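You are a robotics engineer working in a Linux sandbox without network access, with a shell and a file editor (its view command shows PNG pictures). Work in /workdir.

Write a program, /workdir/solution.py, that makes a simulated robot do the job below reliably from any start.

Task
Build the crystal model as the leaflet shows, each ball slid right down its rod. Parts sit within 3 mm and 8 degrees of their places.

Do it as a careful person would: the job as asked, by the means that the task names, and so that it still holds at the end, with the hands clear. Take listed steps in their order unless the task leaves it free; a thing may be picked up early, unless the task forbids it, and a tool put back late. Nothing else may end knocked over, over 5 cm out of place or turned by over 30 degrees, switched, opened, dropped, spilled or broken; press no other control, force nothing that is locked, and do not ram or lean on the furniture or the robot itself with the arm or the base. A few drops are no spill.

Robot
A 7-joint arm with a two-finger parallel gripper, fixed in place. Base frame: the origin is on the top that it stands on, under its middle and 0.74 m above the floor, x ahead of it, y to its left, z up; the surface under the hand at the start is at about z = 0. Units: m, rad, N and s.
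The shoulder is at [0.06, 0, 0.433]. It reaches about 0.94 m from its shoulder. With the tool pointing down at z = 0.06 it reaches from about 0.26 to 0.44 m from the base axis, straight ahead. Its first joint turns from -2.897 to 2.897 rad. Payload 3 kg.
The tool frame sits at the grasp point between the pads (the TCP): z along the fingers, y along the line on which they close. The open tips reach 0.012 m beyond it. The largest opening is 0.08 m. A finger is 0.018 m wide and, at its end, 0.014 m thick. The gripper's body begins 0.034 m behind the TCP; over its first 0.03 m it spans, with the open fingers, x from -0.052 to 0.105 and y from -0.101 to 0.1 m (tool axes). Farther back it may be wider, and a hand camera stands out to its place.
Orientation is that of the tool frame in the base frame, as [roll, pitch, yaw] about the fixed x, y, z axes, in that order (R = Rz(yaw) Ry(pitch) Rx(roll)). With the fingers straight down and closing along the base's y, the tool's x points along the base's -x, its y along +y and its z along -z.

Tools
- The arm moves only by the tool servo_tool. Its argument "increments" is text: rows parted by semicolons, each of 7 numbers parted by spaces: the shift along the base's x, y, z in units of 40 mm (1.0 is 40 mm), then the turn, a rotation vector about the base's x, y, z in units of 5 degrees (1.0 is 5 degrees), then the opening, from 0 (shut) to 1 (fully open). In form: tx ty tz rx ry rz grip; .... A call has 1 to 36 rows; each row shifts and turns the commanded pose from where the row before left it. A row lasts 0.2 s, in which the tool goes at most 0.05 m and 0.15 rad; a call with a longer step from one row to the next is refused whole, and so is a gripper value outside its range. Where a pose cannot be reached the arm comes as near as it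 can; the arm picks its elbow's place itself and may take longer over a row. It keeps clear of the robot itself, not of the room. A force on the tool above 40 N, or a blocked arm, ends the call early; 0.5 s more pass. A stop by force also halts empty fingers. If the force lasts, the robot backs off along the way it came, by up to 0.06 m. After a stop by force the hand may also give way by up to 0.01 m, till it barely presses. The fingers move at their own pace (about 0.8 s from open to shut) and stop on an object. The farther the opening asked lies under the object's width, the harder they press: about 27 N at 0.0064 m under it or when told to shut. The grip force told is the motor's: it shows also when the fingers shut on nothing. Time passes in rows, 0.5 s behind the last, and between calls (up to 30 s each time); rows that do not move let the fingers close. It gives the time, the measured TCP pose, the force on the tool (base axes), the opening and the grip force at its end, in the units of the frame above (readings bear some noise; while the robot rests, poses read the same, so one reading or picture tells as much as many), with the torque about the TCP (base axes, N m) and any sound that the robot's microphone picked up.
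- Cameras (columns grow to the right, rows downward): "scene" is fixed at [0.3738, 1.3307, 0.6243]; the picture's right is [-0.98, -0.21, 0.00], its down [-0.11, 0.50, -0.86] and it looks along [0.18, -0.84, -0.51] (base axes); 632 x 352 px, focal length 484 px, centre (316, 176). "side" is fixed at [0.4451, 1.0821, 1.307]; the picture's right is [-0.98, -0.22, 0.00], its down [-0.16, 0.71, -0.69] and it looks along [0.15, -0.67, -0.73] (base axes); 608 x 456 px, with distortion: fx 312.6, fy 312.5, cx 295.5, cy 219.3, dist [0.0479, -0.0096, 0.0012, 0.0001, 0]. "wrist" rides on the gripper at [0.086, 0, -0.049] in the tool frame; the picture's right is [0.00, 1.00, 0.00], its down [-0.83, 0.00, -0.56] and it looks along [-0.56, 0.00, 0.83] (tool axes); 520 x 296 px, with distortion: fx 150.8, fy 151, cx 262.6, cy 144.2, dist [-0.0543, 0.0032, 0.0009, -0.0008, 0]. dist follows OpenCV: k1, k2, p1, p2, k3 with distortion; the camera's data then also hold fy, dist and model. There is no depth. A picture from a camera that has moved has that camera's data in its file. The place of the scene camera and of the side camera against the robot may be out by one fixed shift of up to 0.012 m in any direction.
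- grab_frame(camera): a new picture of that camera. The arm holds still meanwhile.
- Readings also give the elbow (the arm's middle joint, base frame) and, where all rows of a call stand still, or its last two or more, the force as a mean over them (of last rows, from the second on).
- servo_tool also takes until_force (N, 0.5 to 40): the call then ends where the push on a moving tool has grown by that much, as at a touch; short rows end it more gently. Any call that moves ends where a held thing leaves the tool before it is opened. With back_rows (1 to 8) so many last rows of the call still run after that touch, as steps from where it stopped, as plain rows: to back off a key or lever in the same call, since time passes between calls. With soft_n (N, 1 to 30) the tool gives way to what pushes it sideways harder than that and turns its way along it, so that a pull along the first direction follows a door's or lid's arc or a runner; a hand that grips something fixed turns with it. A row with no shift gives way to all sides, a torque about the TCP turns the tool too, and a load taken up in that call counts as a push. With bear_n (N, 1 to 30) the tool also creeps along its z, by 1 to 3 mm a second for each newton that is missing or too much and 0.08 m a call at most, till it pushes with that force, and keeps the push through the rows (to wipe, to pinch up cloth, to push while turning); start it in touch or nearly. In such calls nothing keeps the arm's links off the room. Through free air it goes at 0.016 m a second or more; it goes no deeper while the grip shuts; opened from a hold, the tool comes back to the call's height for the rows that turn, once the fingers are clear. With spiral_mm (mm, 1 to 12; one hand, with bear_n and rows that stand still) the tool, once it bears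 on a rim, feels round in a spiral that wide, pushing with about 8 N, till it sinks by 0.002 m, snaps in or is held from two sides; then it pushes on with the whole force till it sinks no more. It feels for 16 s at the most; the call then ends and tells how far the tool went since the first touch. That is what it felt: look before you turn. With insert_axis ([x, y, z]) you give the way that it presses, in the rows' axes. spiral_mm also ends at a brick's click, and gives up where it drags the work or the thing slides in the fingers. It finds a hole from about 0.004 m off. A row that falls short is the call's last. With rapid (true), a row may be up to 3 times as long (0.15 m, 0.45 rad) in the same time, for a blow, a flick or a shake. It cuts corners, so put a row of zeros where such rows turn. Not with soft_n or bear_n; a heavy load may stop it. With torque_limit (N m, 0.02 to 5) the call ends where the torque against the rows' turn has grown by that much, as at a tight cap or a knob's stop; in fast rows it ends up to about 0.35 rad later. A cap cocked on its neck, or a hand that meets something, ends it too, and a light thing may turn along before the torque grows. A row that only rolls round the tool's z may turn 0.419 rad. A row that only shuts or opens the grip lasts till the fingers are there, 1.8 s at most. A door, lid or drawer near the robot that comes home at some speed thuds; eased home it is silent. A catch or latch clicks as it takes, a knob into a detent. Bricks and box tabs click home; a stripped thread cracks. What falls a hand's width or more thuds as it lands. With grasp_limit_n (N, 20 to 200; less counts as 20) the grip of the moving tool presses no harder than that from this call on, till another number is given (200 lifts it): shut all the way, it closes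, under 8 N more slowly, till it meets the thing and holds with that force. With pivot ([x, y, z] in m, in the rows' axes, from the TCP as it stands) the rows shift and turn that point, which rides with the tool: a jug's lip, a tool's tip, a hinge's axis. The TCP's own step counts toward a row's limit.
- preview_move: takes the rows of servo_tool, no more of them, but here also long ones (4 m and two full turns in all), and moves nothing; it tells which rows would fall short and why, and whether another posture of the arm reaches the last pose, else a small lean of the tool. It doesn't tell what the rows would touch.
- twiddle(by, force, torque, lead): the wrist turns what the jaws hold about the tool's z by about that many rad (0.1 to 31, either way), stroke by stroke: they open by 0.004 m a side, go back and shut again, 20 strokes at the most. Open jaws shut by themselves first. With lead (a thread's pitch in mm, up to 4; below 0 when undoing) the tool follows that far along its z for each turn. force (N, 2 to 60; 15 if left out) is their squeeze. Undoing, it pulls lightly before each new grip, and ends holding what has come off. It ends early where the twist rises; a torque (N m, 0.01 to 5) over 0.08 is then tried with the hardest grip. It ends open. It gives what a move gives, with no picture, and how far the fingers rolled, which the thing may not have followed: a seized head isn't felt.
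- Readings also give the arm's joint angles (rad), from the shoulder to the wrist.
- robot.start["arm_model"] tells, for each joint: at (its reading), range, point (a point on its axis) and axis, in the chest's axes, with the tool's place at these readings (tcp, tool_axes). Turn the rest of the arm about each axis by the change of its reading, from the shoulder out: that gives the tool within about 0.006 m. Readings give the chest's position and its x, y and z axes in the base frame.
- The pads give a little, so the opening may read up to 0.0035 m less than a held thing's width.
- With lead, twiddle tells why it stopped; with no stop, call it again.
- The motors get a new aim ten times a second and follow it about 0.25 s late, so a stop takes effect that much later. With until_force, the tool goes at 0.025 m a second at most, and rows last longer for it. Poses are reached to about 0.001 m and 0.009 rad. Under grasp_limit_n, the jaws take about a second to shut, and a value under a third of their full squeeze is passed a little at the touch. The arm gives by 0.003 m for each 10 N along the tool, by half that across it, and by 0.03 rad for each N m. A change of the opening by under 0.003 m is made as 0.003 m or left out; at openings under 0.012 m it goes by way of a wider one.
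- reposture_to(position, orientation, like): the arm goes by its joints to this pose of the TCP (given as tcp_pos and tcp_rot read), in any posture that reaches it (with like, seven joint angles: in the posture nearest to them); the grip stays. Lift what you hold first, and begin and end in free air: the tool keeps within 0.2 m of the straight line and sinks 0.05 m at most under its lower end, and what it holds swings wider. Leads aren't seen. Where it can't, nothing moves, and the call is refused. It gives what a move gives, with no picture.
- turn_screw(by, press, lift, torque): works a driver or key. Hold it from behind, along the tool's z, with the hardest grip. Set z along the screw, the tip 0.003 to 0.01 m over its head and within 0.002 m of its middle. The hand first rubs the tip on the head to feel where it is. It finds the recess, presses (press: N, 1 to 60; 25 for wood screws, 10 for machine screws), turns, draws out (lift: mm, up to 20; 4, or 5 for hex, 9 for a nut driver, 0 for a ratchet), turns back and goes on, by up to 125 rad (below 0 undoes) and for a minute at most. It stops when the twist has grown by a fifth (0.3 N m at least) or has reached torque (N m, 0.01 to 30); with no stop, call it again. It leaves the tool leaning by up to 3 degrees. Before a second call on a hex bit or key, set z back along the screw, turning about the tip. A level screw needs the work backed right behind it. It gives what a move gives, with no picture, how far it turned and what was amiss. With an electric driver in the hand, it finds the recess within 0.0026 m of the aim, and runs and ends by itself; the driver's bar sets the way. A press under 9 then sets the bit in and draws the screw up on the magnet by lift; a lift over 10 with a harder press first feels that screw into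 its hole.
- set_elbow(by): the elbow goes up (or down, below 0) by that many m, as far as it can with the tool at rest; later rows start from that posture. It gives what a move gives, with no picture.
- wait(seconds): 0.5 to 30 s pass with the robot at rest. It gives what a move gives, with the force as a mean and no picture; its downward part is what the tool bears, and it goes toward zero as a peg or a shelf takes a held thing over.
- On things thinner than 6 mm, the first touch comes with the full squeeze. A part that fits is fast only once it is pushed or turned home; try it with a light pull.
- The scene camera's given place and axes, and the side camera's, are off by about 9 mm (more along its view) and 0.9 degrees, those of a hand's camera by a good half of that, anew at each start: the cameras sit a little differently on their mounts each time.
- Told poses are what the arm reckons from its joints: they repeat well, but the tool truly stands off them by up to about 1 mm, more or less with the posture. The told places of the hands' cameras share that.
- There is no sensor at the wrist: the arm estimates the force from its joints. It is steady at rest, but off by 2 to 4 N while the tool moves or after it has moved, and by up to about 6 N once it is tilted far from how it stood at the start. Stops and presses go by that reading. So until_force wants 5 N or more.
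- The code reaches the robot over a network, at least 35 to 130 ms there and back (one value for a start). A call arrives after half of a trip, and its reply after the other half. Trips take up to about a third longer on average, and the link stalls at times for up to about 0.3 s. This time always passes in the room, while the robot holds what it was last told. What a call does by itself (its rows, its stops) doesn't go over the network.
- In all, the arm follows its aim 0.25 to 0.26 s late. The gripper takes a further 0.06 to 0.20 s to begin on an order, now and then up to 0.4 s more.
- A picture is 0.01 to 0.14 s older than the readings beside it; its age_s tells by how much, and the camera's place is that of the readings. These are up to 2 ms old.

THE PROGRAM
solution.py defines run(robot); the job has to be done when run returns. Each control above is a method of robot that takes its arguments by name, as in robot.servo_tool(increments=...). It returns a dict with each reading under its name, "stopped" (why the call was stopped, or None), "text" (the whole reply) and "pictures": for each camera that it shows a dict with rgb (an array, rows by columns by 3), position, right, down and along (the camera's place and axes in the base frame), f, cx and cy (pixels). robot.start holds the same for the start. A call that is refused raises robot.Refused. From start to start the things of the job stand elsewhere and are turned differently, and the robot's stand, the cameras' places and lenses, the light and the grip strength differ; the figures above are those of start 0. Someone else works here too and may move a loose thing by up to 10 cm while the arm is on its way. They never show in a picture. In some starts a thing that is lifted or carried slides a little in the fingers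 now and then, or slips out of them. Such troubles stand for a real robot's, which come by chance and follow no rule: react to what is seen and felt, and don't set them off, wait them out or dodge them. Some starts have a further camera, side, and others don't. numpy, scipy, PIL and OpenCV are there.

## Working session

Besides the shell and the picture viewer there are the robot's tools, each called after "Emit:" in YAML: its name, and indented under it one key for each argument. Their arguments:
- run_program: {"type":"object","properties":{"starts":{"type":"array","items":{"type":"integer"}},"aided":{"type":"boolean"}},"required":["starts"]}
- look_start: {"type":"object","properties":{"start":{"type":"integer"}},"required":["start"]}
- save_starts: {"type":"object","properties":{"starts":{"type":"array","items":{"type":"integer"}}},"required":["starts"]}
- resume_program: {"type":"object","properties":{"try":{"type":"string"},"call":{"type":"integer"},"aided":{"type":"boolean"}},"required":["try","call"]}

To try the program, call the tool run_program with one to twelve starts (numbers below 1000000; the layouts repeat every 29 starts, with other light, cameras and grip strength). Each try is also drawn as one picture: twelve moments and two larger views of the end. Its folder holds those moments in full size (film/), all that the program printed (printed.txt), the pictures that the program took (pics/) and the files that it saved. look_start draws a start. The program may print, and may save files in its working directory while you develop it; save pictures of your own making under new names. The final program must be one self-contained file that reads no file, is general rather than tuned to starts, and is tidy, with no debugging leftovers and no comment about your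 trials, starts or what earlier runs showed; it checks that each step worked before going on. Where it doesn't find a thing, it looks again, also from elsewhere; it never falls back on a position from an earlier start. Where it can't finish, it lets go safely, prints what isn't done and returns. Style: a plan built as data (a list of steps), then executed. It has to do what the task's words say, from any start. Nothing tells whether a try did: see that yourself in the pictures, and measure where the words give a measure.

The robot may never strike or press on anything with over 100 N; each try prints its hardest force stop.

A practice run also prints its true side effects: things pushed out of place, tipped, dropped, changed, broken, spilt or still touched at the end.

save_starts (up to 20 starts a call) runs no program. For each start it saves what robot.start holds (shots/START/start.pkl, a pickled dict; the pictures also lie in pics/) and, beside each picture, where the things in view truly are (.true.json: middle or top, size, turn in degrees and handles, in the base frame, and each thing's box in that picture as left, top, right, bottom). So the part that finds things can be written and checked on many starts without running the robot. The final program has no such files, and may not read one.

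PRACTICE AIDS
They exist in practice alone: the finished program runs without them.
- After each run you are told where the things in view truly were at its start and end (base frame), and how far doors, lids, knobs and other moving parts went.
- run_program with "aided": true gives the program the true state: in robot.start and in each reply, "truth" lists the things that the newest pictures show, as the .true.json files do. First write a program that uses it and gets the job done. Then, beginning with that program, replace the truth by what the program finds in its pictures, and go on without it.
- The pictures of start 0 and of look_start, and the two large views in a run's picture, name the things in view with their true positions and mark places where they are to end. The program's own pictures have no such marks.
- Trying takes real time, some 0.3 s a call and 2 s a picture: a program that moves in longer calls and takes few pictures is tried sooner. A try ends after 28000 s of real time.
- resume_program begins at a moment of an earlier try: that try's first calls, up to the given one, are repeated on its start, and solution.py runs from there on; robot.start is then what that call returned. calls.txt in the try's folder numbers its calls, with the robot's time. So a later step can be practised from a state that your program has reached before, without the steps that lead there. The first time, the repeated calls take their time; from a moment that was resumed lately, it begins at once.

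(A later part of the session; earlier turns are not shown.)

```bash
cd /workdir && ls && wc -l src/*.py && cat runs/023_start131/notes.txt | cut -c1-220 | tail -120
```

```text
build.sh
dev
layouts.py
pics
runs
sheet.py
shots
sol.py
solution.py
src
start0
  130 src/a_head.py
    9 src/a_idbg.py
  269 src/b_view.py
   72 src/c_kin.py
   74 src/d_arm.py
  280 src/e_parts.py
  160 src/f_base.py
  190 src/g_scene.py
  253 src/h_plan.py
   59 src/h_route.py
  432 src/i_job.py
 1928 total
    at [ 0.0809 -1.2832  0.8319] 
    got 0.028 [ 1.3 -1.1  0.2]
  rod 3 0.860
DROP red ball [0.4043 0.4338 0.1628] r 0.554 base 0.124
TROUBLE the red ball has slipped out stopped in row 11: the held thing left the tool; the commanded pose is now the measured one 0.000 394.400 # 83
   support [('r', 9.1), ('g', 9.1), ('g', 8.6), ('g', 7.4), ('g', 7.2), ('g', 6.4), ('g', 6.2), ('r', 5.8), ('g', 5.7), ('g', 6.2), ('r', 6.4)]
   base [ 1.5533 -2.3632  0.5022] 0.809
   leaflet 57.251 0.468 -0.291 0.141 0.432
   ss green [0.7895 0.3121 0.0249] -0.166 0.000
   ss green [0.6991 0.3806 0.0173] -0.178 0.000
   ss green [0.681  0.3154 0.0246] 0.146 0.146
   ss green [0.7415 0.2667 0.0253] 0.148 0.148
   ss green [0.8214 0.1822 0.025 ] 0.129 0.129
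   ss green [0.8693 0.2278 0.0254] -0.135 0.011
   ss green [0.7815 0.2244 0.0253] 0.146 0.146
   ss green [0.8293 0.27   0.0253] -0.150 0.000
   id red [0.3252 0.5449 0.0148] 6 hole 0.061 -0.122 83.885
   id green [0.7895 0.3121 0.0249] 6 hole 0.686 0.686 3.200
   id green [0.6991 0.3806 0.0173] 6 hole 0.668 0.668 5.061
   id green [0.8693 0.2278 0.0254] 5 hole 0.678 0.678 3.200
   id red [0.4591 0.3094 0.0156] 6 hole 0.272 -0.211 72.323
   id green [0.8293 0.27   0.0253] 5 hole 0.708 0.708 5.989
survey [ 0.005  -0.0015 -0.001  -0.0023 -0.0069 -0.0029] [-0.0002  0.0011 -0.0004] llllr?pppr?p 2 # 94
   id red [0.3255 0.5455 0.0148] 5 hole 0.335 -0.008 89.491
  inspect red ball [0.3255 0.5455 0.0148] [-0.1328 -0.9911  0.0089] true err [0.5 0.5 0.8] tilt 90 # 99
shift red ball [0.3255 0.5455 0.0148] [-0.1328 -0.9911  0.0089] 0.000 0.810 [0.2993 0.5322 0.    ] [-1. -1.]
  low [-0.9935 -0.3346 -0.6909] 0.890 # 101
    true err [-0.1  0.1  0.4] tilt 90
    at [-0.0311 -0.3196  0.0633] 
    got 0.027 [ 0.5 -0.6 -0.7]
   route 2.500 0.045 off [ 0.1931 -0.0606  0.1374] joints [-0.26  0.02  0.22 -0.02 -0.43  0.04  0.29] t 5.000
   no mouth 0.022
   put [0.2998 0.532  0.0154] [ 0.8842 -0.4671  0.0082] true err [  0.8  -1.  -24.6] tilt 91 [ 0.3 -0.9 -0.5] # 102
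   id red [0.3013 0.5311 0.0146] 5 hole 0.464 -0.002 80.285
  inspect red ball [0.3013 0.5311 0.0146] [-0.8804  0.4432  0.1687] true err [0.3 0.1 0.6] tilt 100 # 107
shift red ball [0.3013 0.5311 0.0146] [-0.8804  0.4432  0.1687] 0.000 0.866 [0.3313 0.5322 0.    ] [-1. -1.]
  low [-0.3118 -0.3312 -0.1208] 1.000 # 109
    true err [ 0.  -0.2  0.5] tilt 100
    at [0.0887 0.3054 0.5917] 
    got 0.029 [ 1.4 -1.6 -0.8]
   route 7.000 0.045 off [-1.2339 -1.3851  0.6092] joints [ 0.6   0.14 -0.56 -0.06  0.97  0.2  -0.62] t 10.400
   no mouth 0.000
   put [0.3304 0.5311 0.0159] [ 0.6786 -0.7155  0.166 ] true err [  1.4   1.1 -25.1] tilt 100 [ 0.7 -0.4 -0.4] # 110
   id red [0.3305 0.5306 0.0146] 5 hole 0.457 -0.011 80.683
  inspect red ball [0.3305 0.5306 0.0146] [ 0.7166 -0.6784  0.1619] true err [ 0.5 -0.4  0.6] tilt 100 # 115
shift red ball [0.3305 0.5306 0.0146] [ 0.7166 -0.6784  0.1619] 0.000 0.737 [0.3313 0.5002 0.    ] [-26.  49.]
  low [-0.6388  0.5978 -0.1052] 1.000 # 117
    true err [-0.   0.1  0.5] tilt 100
    at [0.0545 0.1104 0.2851] 
    got 0.029 [-1.  -1.7  0.8]
   route 4.500 0.042 off [-0.3103  0.7242 -0.3105] joints [ 0.32  0.09 -0.5  -0.04  0.44  0.14 -0.18] t 7.100
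     mouth 0.956 [ 1.5 -0.2]
   put [0.3308 0.5011 0.0145] [-0.0826 -0.053   0.9952] true err [ -0.2   0.1 -24.5] tilt 175 [-0.8 -3.4  0.7] # 118
   id red [0.3324 0.5018 0.0137] 5 hole 0.833 0.833 3.200
  inspect red ball [0.3324 0.5018 0.0137] [0. 0. 1.] true err [ 0.4 -0.2  0.7] tilt 180 # 123
pick red ball [0.3324 0.5018 0.0137] r 0.571 room 0.756 tilt 10.000 t 702.800
   plate 16 0.842
  low [-0.2772 -0.0599 -0.3412] 0.910 # 125
    true err [ 0.3 -0.2  0.5] tilt 180
    at [-0.0961  0.919   0.5627] 
    got 0.029 [ 1.  -1.3 -0.2]
  rod 4 0.769
   route 6.800 0.205 off [0.1856 0.5663 0.5602] joints [ 0.46  0.08 -0.51 -0.02  0.42  0.09 -0.26] t 11.000
     mouth 0.868 [-0.2 -0.1]
   held [0.4453 0.4299 4.5673] moved [ 0.4414 -0.4635 -0.0086] lean [-0.2  0.1] true err [-0.1  0.7  0.3] tilt 180 # 126
   base [-0.6906  1.3753 -0.834 ] 0.923
     mouth 0.842 [-0.2 -0.3]
   held [0.4751 0.3967 4.528 ] moved [ 0.0298 -0.0332 -0.0392] lean [-0.2  0.1] true err [0.1 0.7 1. ] tilt 180 # 127
   base [ 0.0155  0.0303 -0.0378] 0.937
    over [-0.3382  0.9208  2.8425]
    in [ -0.3382   0.2208 -12.0575] [ 0.5 -1.9 -0.4] 
     mouth 0.839 [0.  0.1]
   held [0.4803 0.3685 4.5067] moved [ 0.0052 -0.0282 -0.0213] lean [-0.2  0.1] true err [-0.6  0.3  1. ] tilt 180 # 128
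  seat None (array([ 0.5053, -0.3081, -0.3254]), 0.4, 0.96875) true err [-0.1  0.1 -0.3] tilt 180 # 129
   id red [0.4598 0.3102 0.0151] 5 hole 0.221 -0.056 66.059
  inspect red ball [0.4598 0.3102 0.0151] [-0.3263  0.8537  0.4058] true err [-0.2  0.2  1.1] tilt 110 # 134
shift red ball [0.4598 0.3102 0.0151] [-0.3263  0.8537  0.4058] 0.000 -0.658 [0.2993 0.5322 0.    ] [-1. -1.]
TROUBLE the hand has no room to take the part None 0.041 768.900 # 134
   support [('g', 9.2), ('g', 8.5), ('g', 7.4), ('g', 7.2), ('g', 6.0), ('g', 6.2), ('r', 5.1), ('g', 5.8), ('g', 6.3), ('r', 5.8)]
   base [-2.3385  1.5615  0.6133] 0.837
   leaflet 57.232 0.468 -0.287 0.141 0.428
   ss green [0.7894 0.3119 0.0252] -0.166 0.000
   ss green [0.6992 0.3803 0.0174] -0.179 0.000
   ss green [0.6809 0.3153 0.0247] 0.143 0.143
   ss green [0.7414 0.2665 0.0256] 0.151 0.151
   ss green [0.8691 0.2275 0.0259] -0.134 0.012
   ss green [0.7813 0.2244 0.0256] 0.143 0.143
   ss green [0.8213 0.1821 0.0252] 0.124 0.124
   ss green [0.8292 0.2697 0.0256] -0.152 0.000
   id green [0.7894 0.3119 0.0252] 6 hole 0.661 0.661 3.200
   id green [0.6992 0.3803 0.0174] 6 hole 0.669 0.669 0.000
   id green [0.8691 0.2275 0.0259] 5 hole 0.680 0.680 3.200
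   id green [0.8292 0.2697 0.0256] 5 hole 0.683 0.683 4.527
   id red [0.4588 0.3096 0.0153] 6 hole 0.334 -0.196 72.323
survey [ 0.005  -0.0015 -0.001  -0.0023 -0.0069 -0.0029] [-0.0001  0.0011 -0.0004] llllppppr? 2 # 145
   id red [0.4598 0.3103 0.0147] 5 hole 0.164 -0.077 68.721
  inspect red ball [0.4598 0.3103 0.0147] None true err [-0.2  0.3  0.7] tilt 110 # 150
shift red ball [0.4598 0.3103 0.0147] None 0.000 -0.854 [0.2993 0.5642 0.    ] [-1. -1.]
TROUBLE the hand has no room to take the part None 0.041 861.500 # 150
   support [('g', 9.2), ('g', 8.5), ('g', 7.4), ('g', 7.2), ('g', 6.1), ('g', 6.2), ('r', 5.9), ('g', 5.8), ('g', 6.7), ('r', 5.2)]
   base [-2.5335  1.7754  0.3035] 0.818
   leaflet 57.251 0.468 -0.288 0.141 0.428
   ss green [0.7895 0.3121 0.0251] -0.166 0.000
   ss green [0.6992 0.3804 0.0173] -0.177 0.000
   ss green [0.681  0.3154 0.025 ] 0.147 0.147
   ss green [0.7415 0.2666 0.0255] 0.152 0.152
   ss green [0.8692 0.2277 0.0256] -0.135 0.011
   ss green [0.7814 0.2245 0.0254] 0.140 0.140
   ss green [0.8212 0.1822 0.0251] 0.128 0.128
   ss green [0.8293 0.27   0.0254] -0.151 0.000
   id green [0.7895 0.3121 0.0251] 6 hole 0.704 0.704 3.200
   id green [0.6992 0.3804 0.0173] 6 hole 0.698 0.698 5.061
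   id green [0.8692 0.2277 0.0256] 5 hole 0.689 0.689 3.200
   id red [0.4595 0.3093 0.0162] 6 hole 0.309 -0.219 78.366
   id green [0.8293 0.27   0.0254] 5 hole 0.672 0.672 4.527
survey [ 0.005  -0.0015 -0.001  -0.0023 -0.0069 -0.0029] [-0.0001  0.0011 -0.0004] llllpppr?p 2 # 161
   id red [0.4598 0.3103 0.0147] 5 hole 0.213 -0.084 68.721
  inspect red ball [0.4598 0.3103 0.0147] [-0.3767  0.8523  0.3629] true err [-0.2  0.3  0.7] tilt 110 # 166
shift red ball [0.4598 0.3103 0.0147] [-0.3767  0.8523  0.3629] 0.000 -0.824 [0.2993 0.5322 0.    ] [-1. -1.]
TROUBLE the hand has no room to take the part None 0.041 949.300 # 166
```

```bash
cd /workdir && cat src/i_job.py
```

```text
# ---------------------------------------------------------------- the work

# (reach, bearing from the work's middle, height, camera's side from outward, tilt), angles in degrees
SURVEY = [(0.35, 18, 0.42, -180, 0), (0.35, -5, 0.42, -180, 0), (0.42, 8, 0.42, -180, 0), (0.55, 0, 0.42, -180, 0),
          (0.62, -22, 0.33, -205, 10), (0.62, 22, 0.33, -155, 10), (0.70, 22, 0.28, -75, 20),
          (0.70, -22, 0.28, -85, 15), (0.73, -22, 0.28, 0, 25), (0.70, 0, 0.30, 0, 25), (0.73, 24, 0.28, 5, 25)]
# Shifts (camera's side, closing line) of the aim at one try after another to get on a rod.
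FEELERS = [(0, 0), (0, 0), (0.0015, 0), (-0.0015, 0), (0, 0.0015), (0, -0.0015)]
ATTEMPTS = 8


class Trouble(Exception):
    """Things aren't as they were thought to be; a new look at the bench may help."""


class BadGrip(Trouble):
    """The part in the hand has to be set down and taken anew."""


class Moved(Trouble):
    """The parts round the one to be taken don't look as they did."""


class Stuck(Trouble):
    """No part can be got at, as far as the last look at the bench showed."""


class GivenUp(Exception):
    """The job can't go on."""


class Builder:
    def __init__(self, robot):
        self.robot, self.arm, self.mount, self.scene = robot, Arm(robot), Mount(), Scene()
        self.mount.learn(robot.start["pictures"]["wrist"], self.arm.place, self.arm.axes)
        self.held = self.middle = None
        self.calibrated = self.informed = False
        self.troubles = []

    def met(self, kind):
        """How often this kind of trouble has come up in the present step."""
        return sum(isinstance(trouble, kind) for trouble in self.troubles)

    # -- moving

    def go(self, arrived, what):
        """Raises Trouble unless a move went through with the held part still in the hand."""
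        self.check_grip()
        if not arrived:
            raise Trouble(f"{what} was blocked")

    def check_grip(self):
        if self.held and not self.holding():
            name, self.held = self.held.kind.name, None
            note("DROP", name, self.arm.place, "r", reach_of(self.arm.place), "base", length((self.arm.place - self.scene.base_place) * LEVEL))  # DBG
            raise Trouble(f"the {name} has slipped out")

    def holding(self):
        return -0.0055 < self.arm.width - self.held.width < 0.003

    def clear_height(self):
        if not self.held:
            return TRAVEL_HEIGHT + 0.015
        return TRAVEL_HEIGHT + length(self.held.centre) + self.held.kind.below

    def rise(self):
        aim = self.arm.aim[0]
        if aim[2] < self.clear_height() - 0.001:
            self.go(self.arm.line(aim * LEVEL + self.clear_height() * UP), "the way up")

    def travel(self, place, axes):
        """Goes over the rods to a place above this one."""
        self.rise()
        self.go(self.arm.swing(place * LEVEL + max(place[2], self.clear_height()) * UP, axes), "the way across")
        self.go(self.arm.rest(), "the way across")

    def carry(self, place, axes):
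        """Takes the held part to a pose: by a low way where there is one, else over the rods."""
        route = plan_route(self.scene, self.held, self.arm.aim, (place, axes))
        if route:
            self.go(self.arm.follow(*route, CARRY_SPEED, rest=2), "the way across")
        else:
            self.travel(place, axes)
            self.descend(place, axes)
        note("   route", route and round(durations(*route, 0.1).sum(), 1), route and route[0][:, 2].max(), "off", (self.arm.place - place) * 1000, "joints", np.round(np.array(self.arm.reply.get("joint angles", np.zeros(7))) - posture_for(place, axes).joints, 2), "t", self.arm.reply["time_s"] - self.taken)  # DBG

    def descend(self, place, axes=None, gently=False):
        limits = {"speed": 0.025, "until_force": 9} if gently else {"speed": 0.1}
        arrived = self.arm.line(place, axes, rest=3, **limits)
        if not arrived and (not self.held or self.holding()):
            self.scene.blocked_poses.append((place, self.arm.axes))
        self.go(arrived, "the way down")

    # -- looking

    def look(self):
        reply = self.robot.grab_frame(camera="wrist")
        picture = reply["pictures"]["wrist"]
        self.mount.learn(picture, self.arm.place, self.arm.axes)
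        self.truth = reply.get("truth", [])  # DBG
        self.shots = getattr(self, "shots", 0) + 1  # DBG
        record(self.shots, self.truth, self.mount.error, self.held and (self.held.kind.name, self.held.centre, self.held.axis, self.held.hold), self.arm.reply["time_s"], self.arm.width, (self.arm.place, self.arm.axes))  # DBG
        return View(picture, self.mount)

    def true(self, part):  # DBG
        near = [t for t in self.truth if t["name"] == part.kind.name]  # DBG
        if near:  # DBG
            shift = (part.kind.above - part.kind.below) / 2 * (UP if part.axis is None else part.axis)  # DBG
            t = min(near, key=lambda t: length(t["centre"] - part.centre - shift))  # DBG
            return "true err %s tilt %s" % (np.round((part.centre + shift - t["centre"]) * 1000, 1), t["tilt"])  # DBG
        return ""  # DBG

    def find_work(self):
        """The bearing of the work: between the red and the green balls, as seen from about there."""
        angle = bearing(self.arm.place)
        elsewhere = [0.5 * angle, 0.0, -0.7, 0.7]
        for _ in range(8):
            self.travel(polar(0.5, angle, 0.42), tool_axes(angle + np.pi, 0.0))
            view, groups = self.look(), []
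            for colour in ("red", "green"):
                balls = [seen.at_height(0.022) for seen in find_balls(view, colour) if seen.support > 0.5]
                bearings = [bearing(ball) for ball in balls if reach_of(ball) > 0.55]
                groups += [np.median(bearings)] if len(bearings) > 1 else []
            note("work", angle, groups)  # DBG
            if len(groups) == 2 and np.ptp(groups) < 1.0 and abs(np.mean(groups) - angle) < 0.4:
                return np.mean(groups)
            if groups and abs(np.mean(groups) - angle) > 0.1:
                angle += np.clip(np.mean(groups) - angle, -0.6, 0.6)
            elif elsewhere:
                angle = elsewhere.pop(0)
        raise GivenUp("the kit wasn't found")

    def survey(self, step):
        """Looks the bench over and finds everything anew; from further places while the step's part is missing."""
        if self.middle is None:
            self.middle = self.find_work()
        views, sightings, kind = [], [], step.kind
        for shift in (0, 0.15, -0.15):
            for reach, side, height, yaw, tilt in SURVEY:
                angle = self.middle + shift + np.radians(side)
                self.travel(polar(reach, angle, height), tool_axes(angle + np.radians(yaw), np.radians(tilt)))
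                views.append(self.look())
                sightings += sight_balls(views[-1])
            self.calibrated = self.calibrated or calibrate(self.mount, sightings)
            self.informed = self.calibrated and self.scene.map(views, sightings, step)
            if self.informed:
                self.middle = bearing(self.scene.base_place)
                self.follow_clues(views)
                note("survey", self.mount.error, self.mount.shift, "".join(p.kind.name[0] + ("" if p.upright else "?") for p in self.scene.parts), len(self.scene.trays), "#", self.shots)  # DBG
                if self.scene.missing(kind.colour, self.held) <= 0 or any(p.kind is kind for p in self.scene.parts):
                    return
        if not self.informed:
            raise Trouble("the model's base wasn't found")

    def follow_clues(self, views):
        """Takes a closer look where a missing ball may be."""
        for colour in RADIUS:
            for clue in self.scene.clues(views, colour) if self.scene.missing(colour, self.held) > 0 else ():
                part = self.inspect(colour, clue, 0.22)
                if part and length(self.scene.part_blobs()[:, :3] - part.centre).min(initial=1) > 0.016:
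                    self.scene.parts.append(part)
                if self.scene.missing(colour, self.held) <= 0:
                    break

    def inspect(self, colour, point, nearest=0.14):
        """Looks at a ball that is about here from several sides; gives its part, or None."""
        views = []
        for yaw in np.radians([-240, -180, -120, -60, 0]) + bearing(point):
            pose = choose_look(self.scene, point, yaw, self.mount.place, nearest + 0.1 * bool(self.held))
            if pose:
                self.arm.opening = self.arm.opening if self.held else 0.04
                self.travel(*pose)
                self.descend(*pose)
                views.append(self.look())
        nearby = [seen.centre for view in views for seen in find_balls(view, colour, point[2])]
        for guess in [point] + sorted(nearby, key=lambda centre: length(centre - point))[:2]:
            centre, support = locate_ball(views, colour, guess)
            if support > 1 and length(centre - point) < 0.04:
                blobs = self.scene.part_blobs(point)
                part = standing_stem(colour, centre, views) or identify(colour, centre, views, blobs)
                note("  inspect", part.kind.name, part.centre, part.axis, self.true(part), "#", self.shots)  # DBG
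                return part
        return None

    def look_round(self, part):
        """Brings what is known of a loose part up to date."""
        found = self.inspect(part.kind.colour, part.centre)
        if found is None or len(self.scene.others(found.centre)) < len(self.scene.others(part.centre)):
            raise Trouble(f"a {part.kind.name} has gone")
        self.scene.parts = self.scene.others(part.centre) + [found]
        return found

    # -- handling

    def take(self, move):
        """Picks a part up; it is measured twice on the way down."""
        if move.room < -0.6:
            raise Stuck("the hand has no room to take the part")
        part, axes, name = replace(move.part), move.axes, move.part.kind.name
        self.travel(tool_place(part, axes), axes)
        if self.met(Moved) < 2 and not self.scene.unchanged(self.look(), part.centre):
            raise Moved("the parts seem to have been moved")
        self.arm.opening = opening_for(part)
        self.descend(tool_place(part, axes) + 0.035 * UP, gently=move.room < 0.6)
        seen = sight(self.look(), part.centre, part.kind.colour, 4.0)
        if not seen or not seen.fits(part.centre, 0.005):
            raise Trouble(f"the {name} isn't where it was")
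        note("  low", (seen.centre - part.centre) * 1000, round(float(seen.support), 2), "#", self.shots)  # DBG
        part.centre = seen.at_height((part.centre[2] + seen.centre[2]) / 2)
        note("   ", self.true(part))  # DBG
        place = tool_place(part, axes)
        self.go(self.arm.line(place + 0.026 * UP, speed=0.025, until_force=9), "the way down")
        if not self.arm.line(place, speed=0.025, rest=2, until_force=8) and length(self.arm.place - place) > 0.004:
            self.scene.blocked_poses.append((place, axes))
            note("    met", (self.arm.place - place) * 1000, self.arm.force)  # DBG
            raise Trouble(f"the fingers met something beside the {name}")
        note("    at", (self.arm.place - place) * 1000, self.arm.reply["stopped"] or "")  # DBG
        self.held = part.within(self.arm.place, self.arm.axes)
        self.arm.grip(0.0)
        if not self.holding():
            self.let_go()
            raise Trouble(f"the {name} wasn't caught")
        self.taken = self.arm.reply["time_s"]  # DBG
        self.scene.parts = self.scene.others(part.centre)
        self.go(self.arm.line(self.arm.aim[0] + 0.024 * UP, speed=0.04), "the way up")
        note("    got", self.arm.width, self.arm.force)  # DBG

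    def check_held(self, view):
        """Measures the part in the hand anew; gives how far its ball has shifted."""
        before, now = self.held, examine(view, self.held)
        if now is None:
            raise BadGrip(f"the {before.kind.name} isn't seen in the hand")
        self.held = now
        note("   held", now.centre * 1000, "moved", (now.centre - before.centre) * 1000, "lean", np.degrees((view.tool_axes @ now.axis)[:2] @ unit(view.tool_axes[:2, :2].T).T).round(1) if now.axis is not None else None, self.true(now.moved(view.tool_place, view.tool_axes)), "#", self.shots)  # DBG
        return length(now.centre - before.centre)

    def let_go(self):
        self.arm.grip(opening_for(self.held) + 0.001)
        self.held = None

    def put_down(self, spot, axes):
        """Sets the held part on the bench, and gives it as it is thought to lie."""
        kind = self.held.kind
        self.carry(resting_place(self.held, spot, axes) + (0.025 + kind.above * kind.stemmed) * UP, axes)
        if kind.stemmed:
            self.held = examine(self.look(), self.held) or self.held
            if self.held.hold and (axes @ self.held.axis)[2] > 0.95:
                axes = turn_onto(axes @ self.held.axis, UP) @ axes
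            self.descend(resting_place(self.held, spot, axes) + 0.025 * UP, axes, gently=True)
        self.held = examine(self.look(), self.held) or self.held
        self.arm.line(resting_place(self.held, spot, axes), speed=0.02, rest=1, until_force=6)
        self.check_grip()
        part = replace(self.held.moved(self.arm.place, self.arm.axes), hold=0.0)
        note("   put", part.centre, part.axis, self.true(part), self.arm.force, "#", self.shots)  # DBG
        self.let_go()
        self.arm.rest(1.0)
        self.go(self.arm.line(self.arm.aim[0] + 0.03 * UP, speed=0.04), "the way up")
        self.scene.parts.append(part)
        return part

    def lay_aside(self):
        """Sets the held part down on the nearest free spot, the way up that it is."""
        part = self.held.moved(self.arm.place, self.arm.axes)
        turned = turn(YAWS[::2, None] * UP) @ self.arm.axes
        self.put_down(*choose_spot(self.scene, part, self.held, free_spots(self.scene, part), turned)[1:])

    def shift(self, move):
        """Takes a part, sets it down elsewhere and sees how it lies there."""
        if move.part: note("shift", move.part.kind.name, move.part.centre, move.part.axis, move.part.hold, move.room, move.spot, np.degrees(np.arcsin([move.axes[2, 0], move.turned[2, 0]])))  # DBG
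        self.take(move)
        return self.look_round(self.put_down(move.spot, move.turned))

    def find_lying(self, kind):
        """A part of this kind among the balls of its colour, each looked at closely."""
        candidates = [part for part in self.scene.parts if part.kind.colour == kind.colour]
        for candidate in sorted(candidates, key=lambda part: (part.upright, part.kind is not kind)):
            part = self.look_round(candidate)
            if part.kind is kind:
                return part
        raise Stuck(f"no {kind.name} is in sight")

    def fetch(self, kind, rods):
        """Gets an upright part of this kind into the hand, held so that it can go on one of the rods."""
        lying, carried = None, False
        for _ in range(ATTEMPTS):
            upright = [part for part in self.scene.parts if part.kind is kind and part.upright]
            if upright:
                move = choose_pick(self.scene, upright, rods)
                note("pick", kind.name, move.part.centre, "r", reach_of(move.part.centre), "room", move.room, "tilt", np.degrees(np.arcsin(move.axes[2, 0])), "t", self.arm.reply["time_s"])  # DBG
                carry = choose_carry(self.scene, move.part) if move.room < 0.45 and not carried else move
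                if carry.room <= move.room + 0.1 * (move.room > 0.1):
                    return self.take(move)
                lying, carried = self.shift(carry), True
            elif lying is None or lying.kind is not kind:
                lying = self.find_lying(kind)
            else:
                lying = self.shift(choose_shift(self.scene, lying))
        raise Trouble(f"the {kind.name} couldn't be stood up")

    # -- threading

    def over_rod(self, rod, axes):
        """The pose in which the held part's lower end is on the rod's tip."""
        lean = axes @ self.held.axis
        if angle_between(lean, UP) > np.radians(1.5 if self.held.kind.stemmed else 5):
            axes = turn_onto(lean, UP) @ axes
        return self.scene.tip(rod) - axes @ self.held.mouth, axes

    def approach(self, rods):
        """Brings the held part over one of the rods; gives the rod and the view from there."""
        for _ in range(3):
            room, rod, axes = choose_rod(self.scene, self.held, rods, self.arm.aim)
            note("  rod", rod, room)  # DBG
            if room < 0:
                break
            place, axes = self.over_rod(rod, axes)
            self.carry(place + 0.035 * UP, axes)
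            view = self.look()
            self.check_held(view)
            if not self.scene.refit_base([view], self.held):
                raise Trouble("the base isn't where it was")
            axes = self.over_rod(rod, axes)[1]
            if thread_margins(self.scene, self.held, rod, self.held.mouth, axes) > min(room, 1) - 0.25:
                return rod, view
        raise BadGrip("the hand has no clear way to the rod")

    def push_on(self, place, depth):
        """Lowers the held part from the rod's tip, giving way sideways as it goes on; gives how far it got."""
        goal, sunk = place - depth * UP, 0.0
        for _ in range(3):
            arrived = self.arm.line(goal, speed=0.015, until_force=6)
            note("    in", (self.arm.place - place) * 1000, self.arm.force, "" if arrived else "STOP")  # DBG
            self.check_grip()
            before, sunk = sunk, place[2] - self.arm.place[2]
            if arrived or sunk > 0.75 * depth or sunk < before + 0.0015:
                break
            goal = self.arm.place * LEVEL + goal[2] * UP
        return sunk

    def thread(self, rods):
        """Lowers the held part on to one of the rods and lets it slide; gives the rod."""
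        rod, high = self.approach(rods)
        depth = insertion(self.held.kind)
        for feeler in FEELERS:
            place, axes = self.over_rod(rod, self.arm.aim[1])
            if thread_margins(self.scene, self.held, rod, self.held.mouth, axes) < -0.25:
                break
            self.descend(place + 0.014 * UP, axes)
            view = self.look()
            self.check_held(view)
            if not self.scene.refit_base([high, view], self.held):
                raise Trouble("the base has been moved")
            place, axes = self.over_rod(rod, axes)
            place = place + unit(axes[:, :2].T * LEVEL).T @ feeler
            self.go(self.arm.line(place + 0.003 * UP, axes, speed=0.02, rest=1), "the way to the rod")
            note("    over", (self.arm.place - place) * 1000)  # DBG
            sunk = self.push_on(place, depth)
            if sunk - self.check_held(self.look()) > 0.6 * depth:
                self.let_go()
                return rod
            note("    RETRY")  # DBG
            self.go(self.arm.line(self.arm.aim[0] + (sunk + 0.01) * UP, speed=0.03), "the way up")
        raise BadGrip(f"the {self.held.kind.name} wouldn't go on its rod")

    def seated(self, rod, step):
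        """Whether the part is seen right down its rod."""
        wanted = self.scene.on_rod(rod, step).centre
        self.go(self.arm.line(self.arm.aim[0] + 0.04 * UP, speed=0.08, rest=2), "the way up")
        for side in (None, -45, -135, -225, 0):
            if side is not None:
                yaw = bearing(wanted) + np.radians(side)
                self.travel(wanted + 0.03 * heading(yaw), tool_axes(yaw, np.radians(10)))
            seen = sight(self.look(), wanted, step.kind.colour)
            note("  seat", side, seen and ((seen.centre - wanted) * 1000, round(float(seen.miss(wanted)) * 1000, 1), seen.support), self.true(self.scene.on_rod(rod, step)), "#", self.shots)  # DBG
            if seen and seen.fits(wanted, 0.0025):
                return True
        return False

    # -- steps

    def attempt(self, step):
        rods = self.scene.free_rods(step)
        if self.held is None:
            self.fetch(step.kind, rods)
        try:
            rod = self.thread(rods)
        except BadGrip:
            self.lay_aside()
            raise
        if not self.seated(rod, step):
            raise Trouble(f"the {step.kind.name} isn't seen down its rod")
        self.scene.stacks[rod].append(step)

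    def do(self, step):
        """Puts one part on the model."""
        done, self.troubles = self.scene.steps_done, []
        while self.met(Trouble) < ATTEMPTS and self.met(Stuck) < 3:
            try:
                if not self.informed:
                    self.survey(step)
                if self.scene.steps_done == done:
                    self.attempt(step)
                return
            except Trouble as trouble:
                print(f"Trouble: {trouble}.")
                note("TROUBLE", trouble, self.arm.reply["stopped"], self.arm.width, self.arm.reply["time_s"], "#", self.shots)  # DBG
                self.troubles.append(trouble)
                self.informed = False
        raise GivenUp(f"the {step.kind.name} couldn't be put on {step.where}")

    def withdraw(self):
        """Sets down what is still in the hand, and takes the hand clear."""
        for _ in range(3):
            with suppress(Trouble):
                if self.held:
                    self.lay_aside()
                return self.rise()


def run(robot):
    builder = Builder(robot)
    try:
        for step in PLAN:
            builder.do(step)
        print("The model is built.")
    except (GivenUp, robot.Refused) as reason:
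        left = Counter(PLAN[builder.scene.steps_done:])
        print(f"Stopped: {reason}. Not done:", "; ".join(f"{n} x {s.kind.name} on {s.where}" for s, n in left.items()))
    finally:
        builder.withdraw()
```

```bash
cd /workdir && cat src/h_plan.py src/h_route.py
```

```text
# ---------------------------------------------------------------- choosing poses

YAWS = np.radians(np.arange(0, 360, 5))
PICK_TILTS = np.radians(np.arange(0, 41, 5))
TURN_TILTS = np.radians(np.arange(-26, 50, 5))
CARRY_TILTS = TURN_TILTS[1:]
TRAVEL_HEIGHT = 0.235
COMFORT = 0.008


@dataclass
class Move:
    """The least margin, the tool axes to take a part and, if it goes on the bench, the spot and the axes there."""
    room: float
    part: Part = None
    axes: np.ndarray = None
    spot: np.ndarray = None
    turned: np.ndarray = None


def best_move(moves):
    return max(moves, key=lambda move: move.room, default=Move(-np.inf))


def hand_boxes(opening):
    """Rows of (x from, x to, |y| from, |y| to, z from, z to) in the tool frame; the first is a fingertip."""
    gap = opening / 2
    return np.array([[-0.009, 0.009, gap, gap + 0.015, -0.008, 0.012],
                     [-0.0105, 0.0105, gap, gap + 0.021, -0.022, -0.008],
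                     [-0.0105, 0.0105, gap, gap + 0.0265, -0.036, -0.022],
                     [-0.022, 0.022, -0.101, 0.101, -0.05, -0.034],
                     [-0.027, 0.027, -0.105, 0.105, -0.07, -0.05],
                     [-0.032, 0.032, -0.105, 0.105, -0.127, -0.07],
                     [-0.052, -0.025, -0.018, 0.018, -0.085, -0.045],
                     [0.08, 0.108, -0.014, 0.014, -0.075, -0.045],
                     [0.03, 0.09, -0.008, 0.008, -0.11, -0.06],
                     [-0.045, 0.045, -0.095, 0.095, -0.16, -0.1]])


def hand_gaps(scene, places, axes, opening, obstacles):
    """The least distance of the hand from the obstacles and the relief, for each pose."""
    obstacles = obstacles[length((obstacles[:, :3] - places.mean(0)) * LEVEL) < 0.25 + np.ptp(places, axis=0).max()]
    local = ((obstacles[:, :3] - places[:, None]) @ axes).astype(np.float32)
    local[..., 1] = np.abs(local[..., 1])
    gaps = []
    for k, box in enumerate(hand_boxes(opening).astype(np.float32)):
        outside = np.maximum(box[::2] - local, local - box[1::2])
        gap = length(np.maximum(outside, 0)) + np.minimum(outside.max(-1), 0) - obstacles[:, 3]
        edge = np.linspace(*box[2:4], int((box[3] - box[2]) / 0.02) + 2)
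        corners = np.array([[x, sign * y, box[5]] for x in box[:2] for y in edge for sign in (1, -1)])
        points = places[:, None] + corners @ axes.transpose(0, 2, 1)
        gaps += [gap.min(1, initial=1.0), scene.gaps(points, weight=2.5 if k == 0 else 1.0).min(1)]
    return np.min(gaps, 0)


def sphere_gaps(scene, centres, radii, obstacles):
    """The same for a set of spheres at each pose."""
    gaps = length(centres[:, :, None] - obstacles[:, :3]) - obstacles[:, 3] - radii[:, None]
    return np.minimum(gaps.min((1, 2), initial=1.0), scene.gaps(centres, radii).min(1))


def robot_gaps(scene, places, axes, forearm, opening, obstacles):
    """The same for the hand, the wrist and the forearm."""
    wrist = places[:, None] - np.array([[0.17], [HAND_LENGTH]]) * axes[:, None, :, 2]
    arm = sphere_gaps(scene, np.concatenate([wrist, forearm], 1), np.r_[0.065, 0.065, FOREARM_BLOBS[:, 2]],
                      obstacles[obstacles[:, 2] > 0.07])
    return np.minimum(arm, hand_gaps(scene, places, axes, opening, obstacles))


def margin(scene, places, axes, opening, obstacles):
    """How safely the hand can come down to these poses: 1 and more is comfortable, below 0 it touches."""
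    shape = places.shape[:-1]
    places, axes = places.reshape(-1, 3), np.broadcast_to(axes, shape + (3, 3)).reshape(-1, 3, 3)
    posture = posture_for(places, axes)
    above = posture_for(places * LEVEL + np.maximum(places[:, 2:] + 0.06, TRAVEL_HEIGHT + 0.03) * UP, axes)
    gaps = robot_gaps(scene, places, axes, posture.forearm, opening, obstacles)
    ease = np.minimum(posture.ease, above.ease)
    room = np.minimum(gaps / COMFORT, np.where(ease > 0, ease, 4 * ease - 1))
    for place, blocked in scene.blocked_poses:
        alike = (length((places - place) * LEVEL) < 0.02) & ((axes * blocked).sum((1, 2)) > 1 + 2 * np.cos(0.3))
        room = np.where(alike, np.minimum(room, 0.3) - 0.3, room)
    return room.reshape(shape)


def tool_place(part, axes):
    """Where the TCP has to be to take the part with these tool axes; far balls are taken nearer the fingertips."""
    if not part.hold:
        short = np.clip(reach_of(part.centre) - 0.832, 0.004 if part.kind.radius < 0.017 else 0.002, 0.006)
        return part.centre - short * axes[..., 2]
    place = part.grip_point - 0.003 * axes[..., 2]
    fingertip = place[..., 2] + 0.012 * axes[..., 2, 2] - 0.009 * np.abs(axes[..., 2, 0])
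    floor = part.centre[2] - part.kind.depth(part.axis[2])
    return place + np.maximum(floor + 0.003 - fingertip, 0)[..., None] * UP


def in_hand(part, axes):
    return part.within(tool_place(part, axes), axes)


def opening_for(part):
    return part.width + (0.014 if part.hold else 0.009)


def insertion(kind):
    """How far a part goes on its rod before the fingers let go."""
    return 0.026 if kind.stemmed else 0.0125


def pick_margins(scene, part, axes):
    own_stems = part.blobs()[1:] if not part.hold else np.zeros((0, 4))
    obstacles = np.vstack([scene.obstacles(part.centre), own_stems])
    return margin(scene, tool_place(part, axes), axes, opening_for(part), obstacles)


def thread_margins(scene, part, rod, held_mouth, axes):
    """Margins at the end of threading, for a part whose lower mouth is at `held_mouth` in the tool frame."""
    places = scene.tip(rod) - insertion(part.kind) * UP - (axes @ held_mouth[..., None])[..., 0]
    return margin(scene, places, axes, opening_for(part), scene.obstacles(rod=rod))


def choose_pick(scene, parts, rods):
    """The move for one of these upright parts that leaves most room at the pick and at one of the rods."""
    parts, axes = [replace(part, hold=part.kind.hold) for part in parts], tool_axes(YAWS[:, None], PICK_TILTS)
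    mouths = (parts[0].mouth - tool_place(parts[0], axes))[..., None, :] @ axes
    at_rod = np.max([thread_margins(scene, parts[0], rod, mouths[..., 0, :], axes) for rod in rods], (0, 1))
    options = []
    for part in parts:
        room = np.minimum(pick_margins(scene, part, axes), at_rod)
        score = np.minimum(room, 1) + 0.1 * np.minimum(room, 3) - 0.3 * np.abs(PICK_TILTS - np.radians(15))
        best = np.unravel_index(np.argmax(score), score.shape)
        # Far parts go first where they can: the centre rod takes them with the hand at any tilt.
        far = 4 * (reach_of(part.centre) - 0.7) * (rods == CENTRE and room[best] > 0.35)
        options.append((score[best] + far, Move(room[best], part, axes[best])))
    return max(options, key=lambda option: option[0])[1]


def upright_axes(held, yaws):
    """Tool axes, turned about the vertical by `yaws`, with which the held part stands upright."""
    level = tool_axes(0.0, 0.0)
    return turn(yaws[:, None] * UP) @ turn_onto(level @ held.axis, UP) @ level


def choose_rod(scene, held, rods, pose):
    """The rod and tool axes with most room, a good view of the base and little turning: (margin, rod, axes)."""
    axes, options = upright_axes(held, YAWS), []
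    for rod in rods:
        room = thread_margins(scene, held, rod, held.mouth, axes)
        inward = unit((scene.tip(0) - scene.tip(rod)) * LEVEL)
        roll = posture_for(scene.tip(rod) - axes @ held.mouth, axes).joints[:, 6] - posture_for(*pose).joints[6]
        score = np.minimum(room, 1) + 0.1 * np.minimum(room, 2) + 0.08 * axes[..., 0] @ inward - 0.04 * np.abs(roll)
        options.append((score.max(), room[np.argmax(score)], rod, axes[np.argmax(score)]))
    return max(options, key=lambda option: option[0])[1:]


def free_spots(scene, part):
    """Places on the bare bench, well within reach and away from everything but this part."""
    points, room = scene.chart.points[::8, ::8].reshape(-1, 3), scene.room[::8, ::8].ravel()
    others = length((points[:, None] - scene.part_blobs(part.centre)[:, :3]) * LEVEL).min(1, initial=1.0)
    score = np.minimum(np.minimum(room, others - 0.025), 0.07) - np.maximum(np.abs(reach_of(points) - 0.64) - 0.09, 0)
    score -= 0.02 * length(points - part.centre)
    best = np.argsort(-score)[:20]
    return points[best[score[best] > score.max() - 0.02]]


def resting_place(held, spot, axes):
    """Where the TCP is when the held part touches the bench with its middle over the spot."""
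    kind, axis = held.kind, heading(0.0) if held.axis is None else axes @ held.axis
    middle = axes @ held.centre + (kind.above - kind.below) / 2 * axis * LEVEL
    return spot - middle + (kind.depth(axis[..., 2]) + 0.0005)[..., None] * UP


def spot_margins(scene, part, held, spots, turned):
    """Margins to set a part down on each of these spots with each of these tool axes."""
    places = resting_place(held, spots[:, None], turned)
    return margin(scene, places, turned, opening_for(held), scene.obstacles(part.centre))


def choose_spot(scene, part, held, spots, turned, onward=np.inf):
    """Of these spots and tool axes, those with most room to set a part down: (margin, spot, axes)."""
    room = np.minimum(spot_margins(scene, part, held, spots, turned), onward)
    spot, k = np.unravel_index(np.argmax(room), room.shape)
    return room[spot, k], spots[spot], turned[k]


def grips_along(part):
    """Ways to take a lying part with the closing line square to its bore: (part with the end to go up, yaw)."""
    kind = part.kind
    ends = (part.axis, -part.axis) if kind.reversible else (part.axis,)
    if not kind.stemmed:
        return [(replace(part, axis=end), azimuth(side)) for end in ends for side in ends]
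    holds = np.arange(kind.above - 0.012, 0.6 * kind.above, -0.01)
    return [(replace(part, axis=end, hold=hold), azimuth(-end)) for end in ends for hold in holds]


def turn_moves(scene, part, spots):
    """Moves that stand a lying part on the bench; their room is that for setting it down."""
    lowest, slack = (np.radians(-58), 0.001) if part.kind.stemmed else (TURN_TILTS[0], np.radians(18))
    for grip, yaw in grips_along(part):
        for axes in tool_axes(yaw, TURN_TILTS):
            held = in_hand(grip, axes)
            wanted = np.arctan2(held.axis[0], -held.axis[2])
            tilt = np.clip(wanted, lowest, TURN_TILTS[-1])
            if abs(wanted - tilt) < slack:
                room, spot, turned = choose_spot(scene, part, held, spots, tool_axes(YAWS[::2], tilt))
                yield Move(min(room, 0.8) - 0.5 * abs(wanted - tilt), grip, axes, spot, turned)


def choose_shift(scene, part):
    """The best move for a part that isn't upright: to stand it up, or else to lay it where that can be done."""
    if part.axis is None:
        return choose_carry(scene, part)
    spots = free_spots(scene, part)
    turns = [move for move in turn_moves(scene, part, spots) if move.room > -0.2]
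    best = best_move(replace(move, room=min(move.room, pick_margins(scene, move.part, move.axes))) for move in turns)
    if best.room > 0.3:
        return best
    spins, onward = turn(YAWS[::2, None] * UP), np.full((len(spots), len(YAWS[::2])), -1.0)
    for move in turns:
        room = spot_margins(scene, part, in_hand(move.part, move.axes), spots, spins @ move.axes)
        onward = np.maximum(onward, np.minimum(room, move.room + 0.1 * room))
    carry = choose_carry(scene, part, onward)
    return carry if carry.room > best.room + 0.15 else best


def choose_carry(scene, part, onward=np.inf):
    """The best move that takes a part as it is to a handier spot; `onward` is the room there for the next move."""
    spots, yaws = free_spots(scene, part), YAWS[::2]
    grips = [(replace(part, hold=part.kind.hold * part.upright), tool_axes(YAWS[:, None], CARRY_TILTS))]
    if part.axis is not None and not part.upright:
        grips += [(grip, tool_axes(yaw, CARRY_TILTS)) for grip, yaw in grips_along(part) if grip.hold]
    picks = []
    for grip, axes in grips:
        room = np.minimum(pick_margins(scene, grip, axes), 1) - 0.05 * np.abs(CARRY_TILTS)
        room -= 0.15 * (grip.hold and not part.upright)
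        picks += [Move(score, grip, pick) for score, pick in zip(room.ravel(), axes.reshape(-1, 3, 3))]
    moves = []
    for pick in sorted(picks, key=lambda pick: -pick.room)[:12]:
        turned = turn(yaws[:, None] * UP) @ pick.axes
        there, spot, turned = choose_spot(scene, part, in_hand(pick.part, pick.axes), spots, turned, onward)
        moves.append(replace(pick, room=min(there, pick.room + 0.01 * there), spot=spot, turned=turned))
    return best_move(moves)


def choose_look(scene, point, yaw, eye, nearest):
    """A tool pose for a close view of a point from one side, or None. `eye` is the camera's place on the tool."""
    tilts, distances = np.radians([-10, 0, 10, 20])[:, None], nearest + np.array([0, 0.03, 0.06, 0.1, 0.15, 0.2])
    axes = tool_axes(yaw, tilts + 0 * distances)
    places = point - axes @ eye - distances[:, None] * tool_axes(yaw, tilts - np.radians(42))[..., 2]
    usable = margin(scene, places, axes, 0.04, scene.obstacles()) > 1
    best = np.unravel_index(np.argmin(np.where(usable, distances + 0.2 * np.abs(tilts + 0.05), np.inf)), usable.shape)
    return (places[best], axes[best]) if usable[best] else None


# ---------------------------------------------------------------- carrying

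def tracks(start, goal, vias):
    """Ways between two poses as seen from above, straight or by a further point: (places, tool axes) close together."""
    spin = (azimuth(goal[1][:, 0]) - azimuth(start[1][:, 0])) % (2 * np.pi)
    nod = Rotation.from_matrix(turn(-spin * UP) @ goal[1] @ start[1].T).as_rotvec()
    for yaw, via, share in product((spin, spin - 2 * np.pi), [(start[0] + goal[0]) / 2, *vias], (0, 0.5, 1)):
        corners = np.array([[*start[0], 0], [*via, share], [*goal[0], 1]])
        legs = np.diff(corners, axis=0)
        counts = np.maximum(length(legs[:, :2]) / 0.02, legs[:, 3] * np.hypot(yaw, length(nod)) / 0.16).astype(int) + 1
        points = np.vstack([np.linspace(*corners[:2], counts[0] + 1), np.linspace(*corners[1:], counts[1] + 1)[1:]])
        yield points[:, :3] * LEVEL, turn(points[:, 3:] * yaw * UP) @ turn(points[:, 3:] * nod) @ start[1]


def carry_gaps(scene, held, places, axes, obstacles):
    """The room round the robot and the part in its hand, which may also sag or slide."""
    blobs = held.blobs()[::2]
    hanging = np.linspace(0, length(held.centre) + held.kind.below - held.kind.radius, 4)[1:, None] * UP
    centres = places[:, None] + blobs[:, :3] @ axes.transpose(0, 2, 1)
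    radii = np.r_[blobs[:, 3], np.full(len(hanging), held.kind.radius)] + 0.012 * held.kind.stemmed
    return np.minimum(sphere_gaps(scene, np.concatenate([centres, places[:, None] - hanging], 1), radii, obstacles),
                      robot_gaps(scene, places, axes, posture_for(places, axes).forearm, held.width, obstacles))


def lowest_heights(scene, held, places, axes, wanted):
    """The lowest heights at which these poses have the wanted room; infinite where there is none."""
    obstacles, heights = scene.obstacles() + [0, 0, 0, 0.005], np.full(len(places), 0.35)
    for step in 0.16 / 2 ** np.arange(6):
        heights -= step * (carry_gaps(scene, held, places + (heights - step)[:, None] * UP, axes, obstacles) > wanted)
    return np.where(heights < 0.35, heights, np.inf)


def plan_route(scene, held, start, goal):
    """Poses that take the held part to the goal, low over the near bench where it would fall softly; or None."""
    vias = scene.base_place + 0.145 * heading(bearing(scene.base_place) + np.radians([115, 145, 180, 215, 245]))
    vias = [via for via in vias if length((via - start[0]) * LEVEL) + length((via - goal[0]) * LEVEL)
            < length((goal[0] - start[0]) * LEVEL) + 0.2]
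    ends = [robot_gaps(scene, place[None], axes[None], posture_for(place, axes).forearm[None], held.width,
                       np.zeros((0, 4)))[0] for place, axes in (start, goal)]
    routes = []
    for places, axes in tracks(start, goal, vias):
        if posture_for(places + 0.12 * UP, axes).ease[1:-1].min() < 0:
            continue
        # Beside a tall thing at either end, it is enough not to come any nearer to it.
        wanted = np.min([np.where(length(places - place * LEVEL) < 0.05, min(gap - 0.0005, COMFORT), COMFORT)
                         for (place, _), gap in zip((start, goal), ends)], 0)
        heights = ndimage.maximum_filter1d(lowest_heights(scene, held, places, axes, wanted), 3)
        heights = np.r_[start[0][2], heights, goal[0][2]]
        heights = np.minimum(np.maximum.accumulate(heights), np.maximum.accumulate(heights[::-1])[::-1])
        if np.isfinite(heights).all():
            padded = np.r_[0, np.arange(len(places)), -1]
            places, axes = places[padded] + heights[:, None] * UP, axes[padded]
            if posture_for(places, axes).ease[1:-1].min() > 0:
                middles = (places[1:] + places[:-1]) / 2
                harm = (middles[:, 2] - length(held.centre)) * (1 + 10 * np.maximum(reach_of(middles) - 0.6, 0))
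                routes.append((harm @ durations(places, axes, CARRY_SPEED), places, axes))
    return min(routes, key=lambda route: route[0])[1:] if routes else None
```

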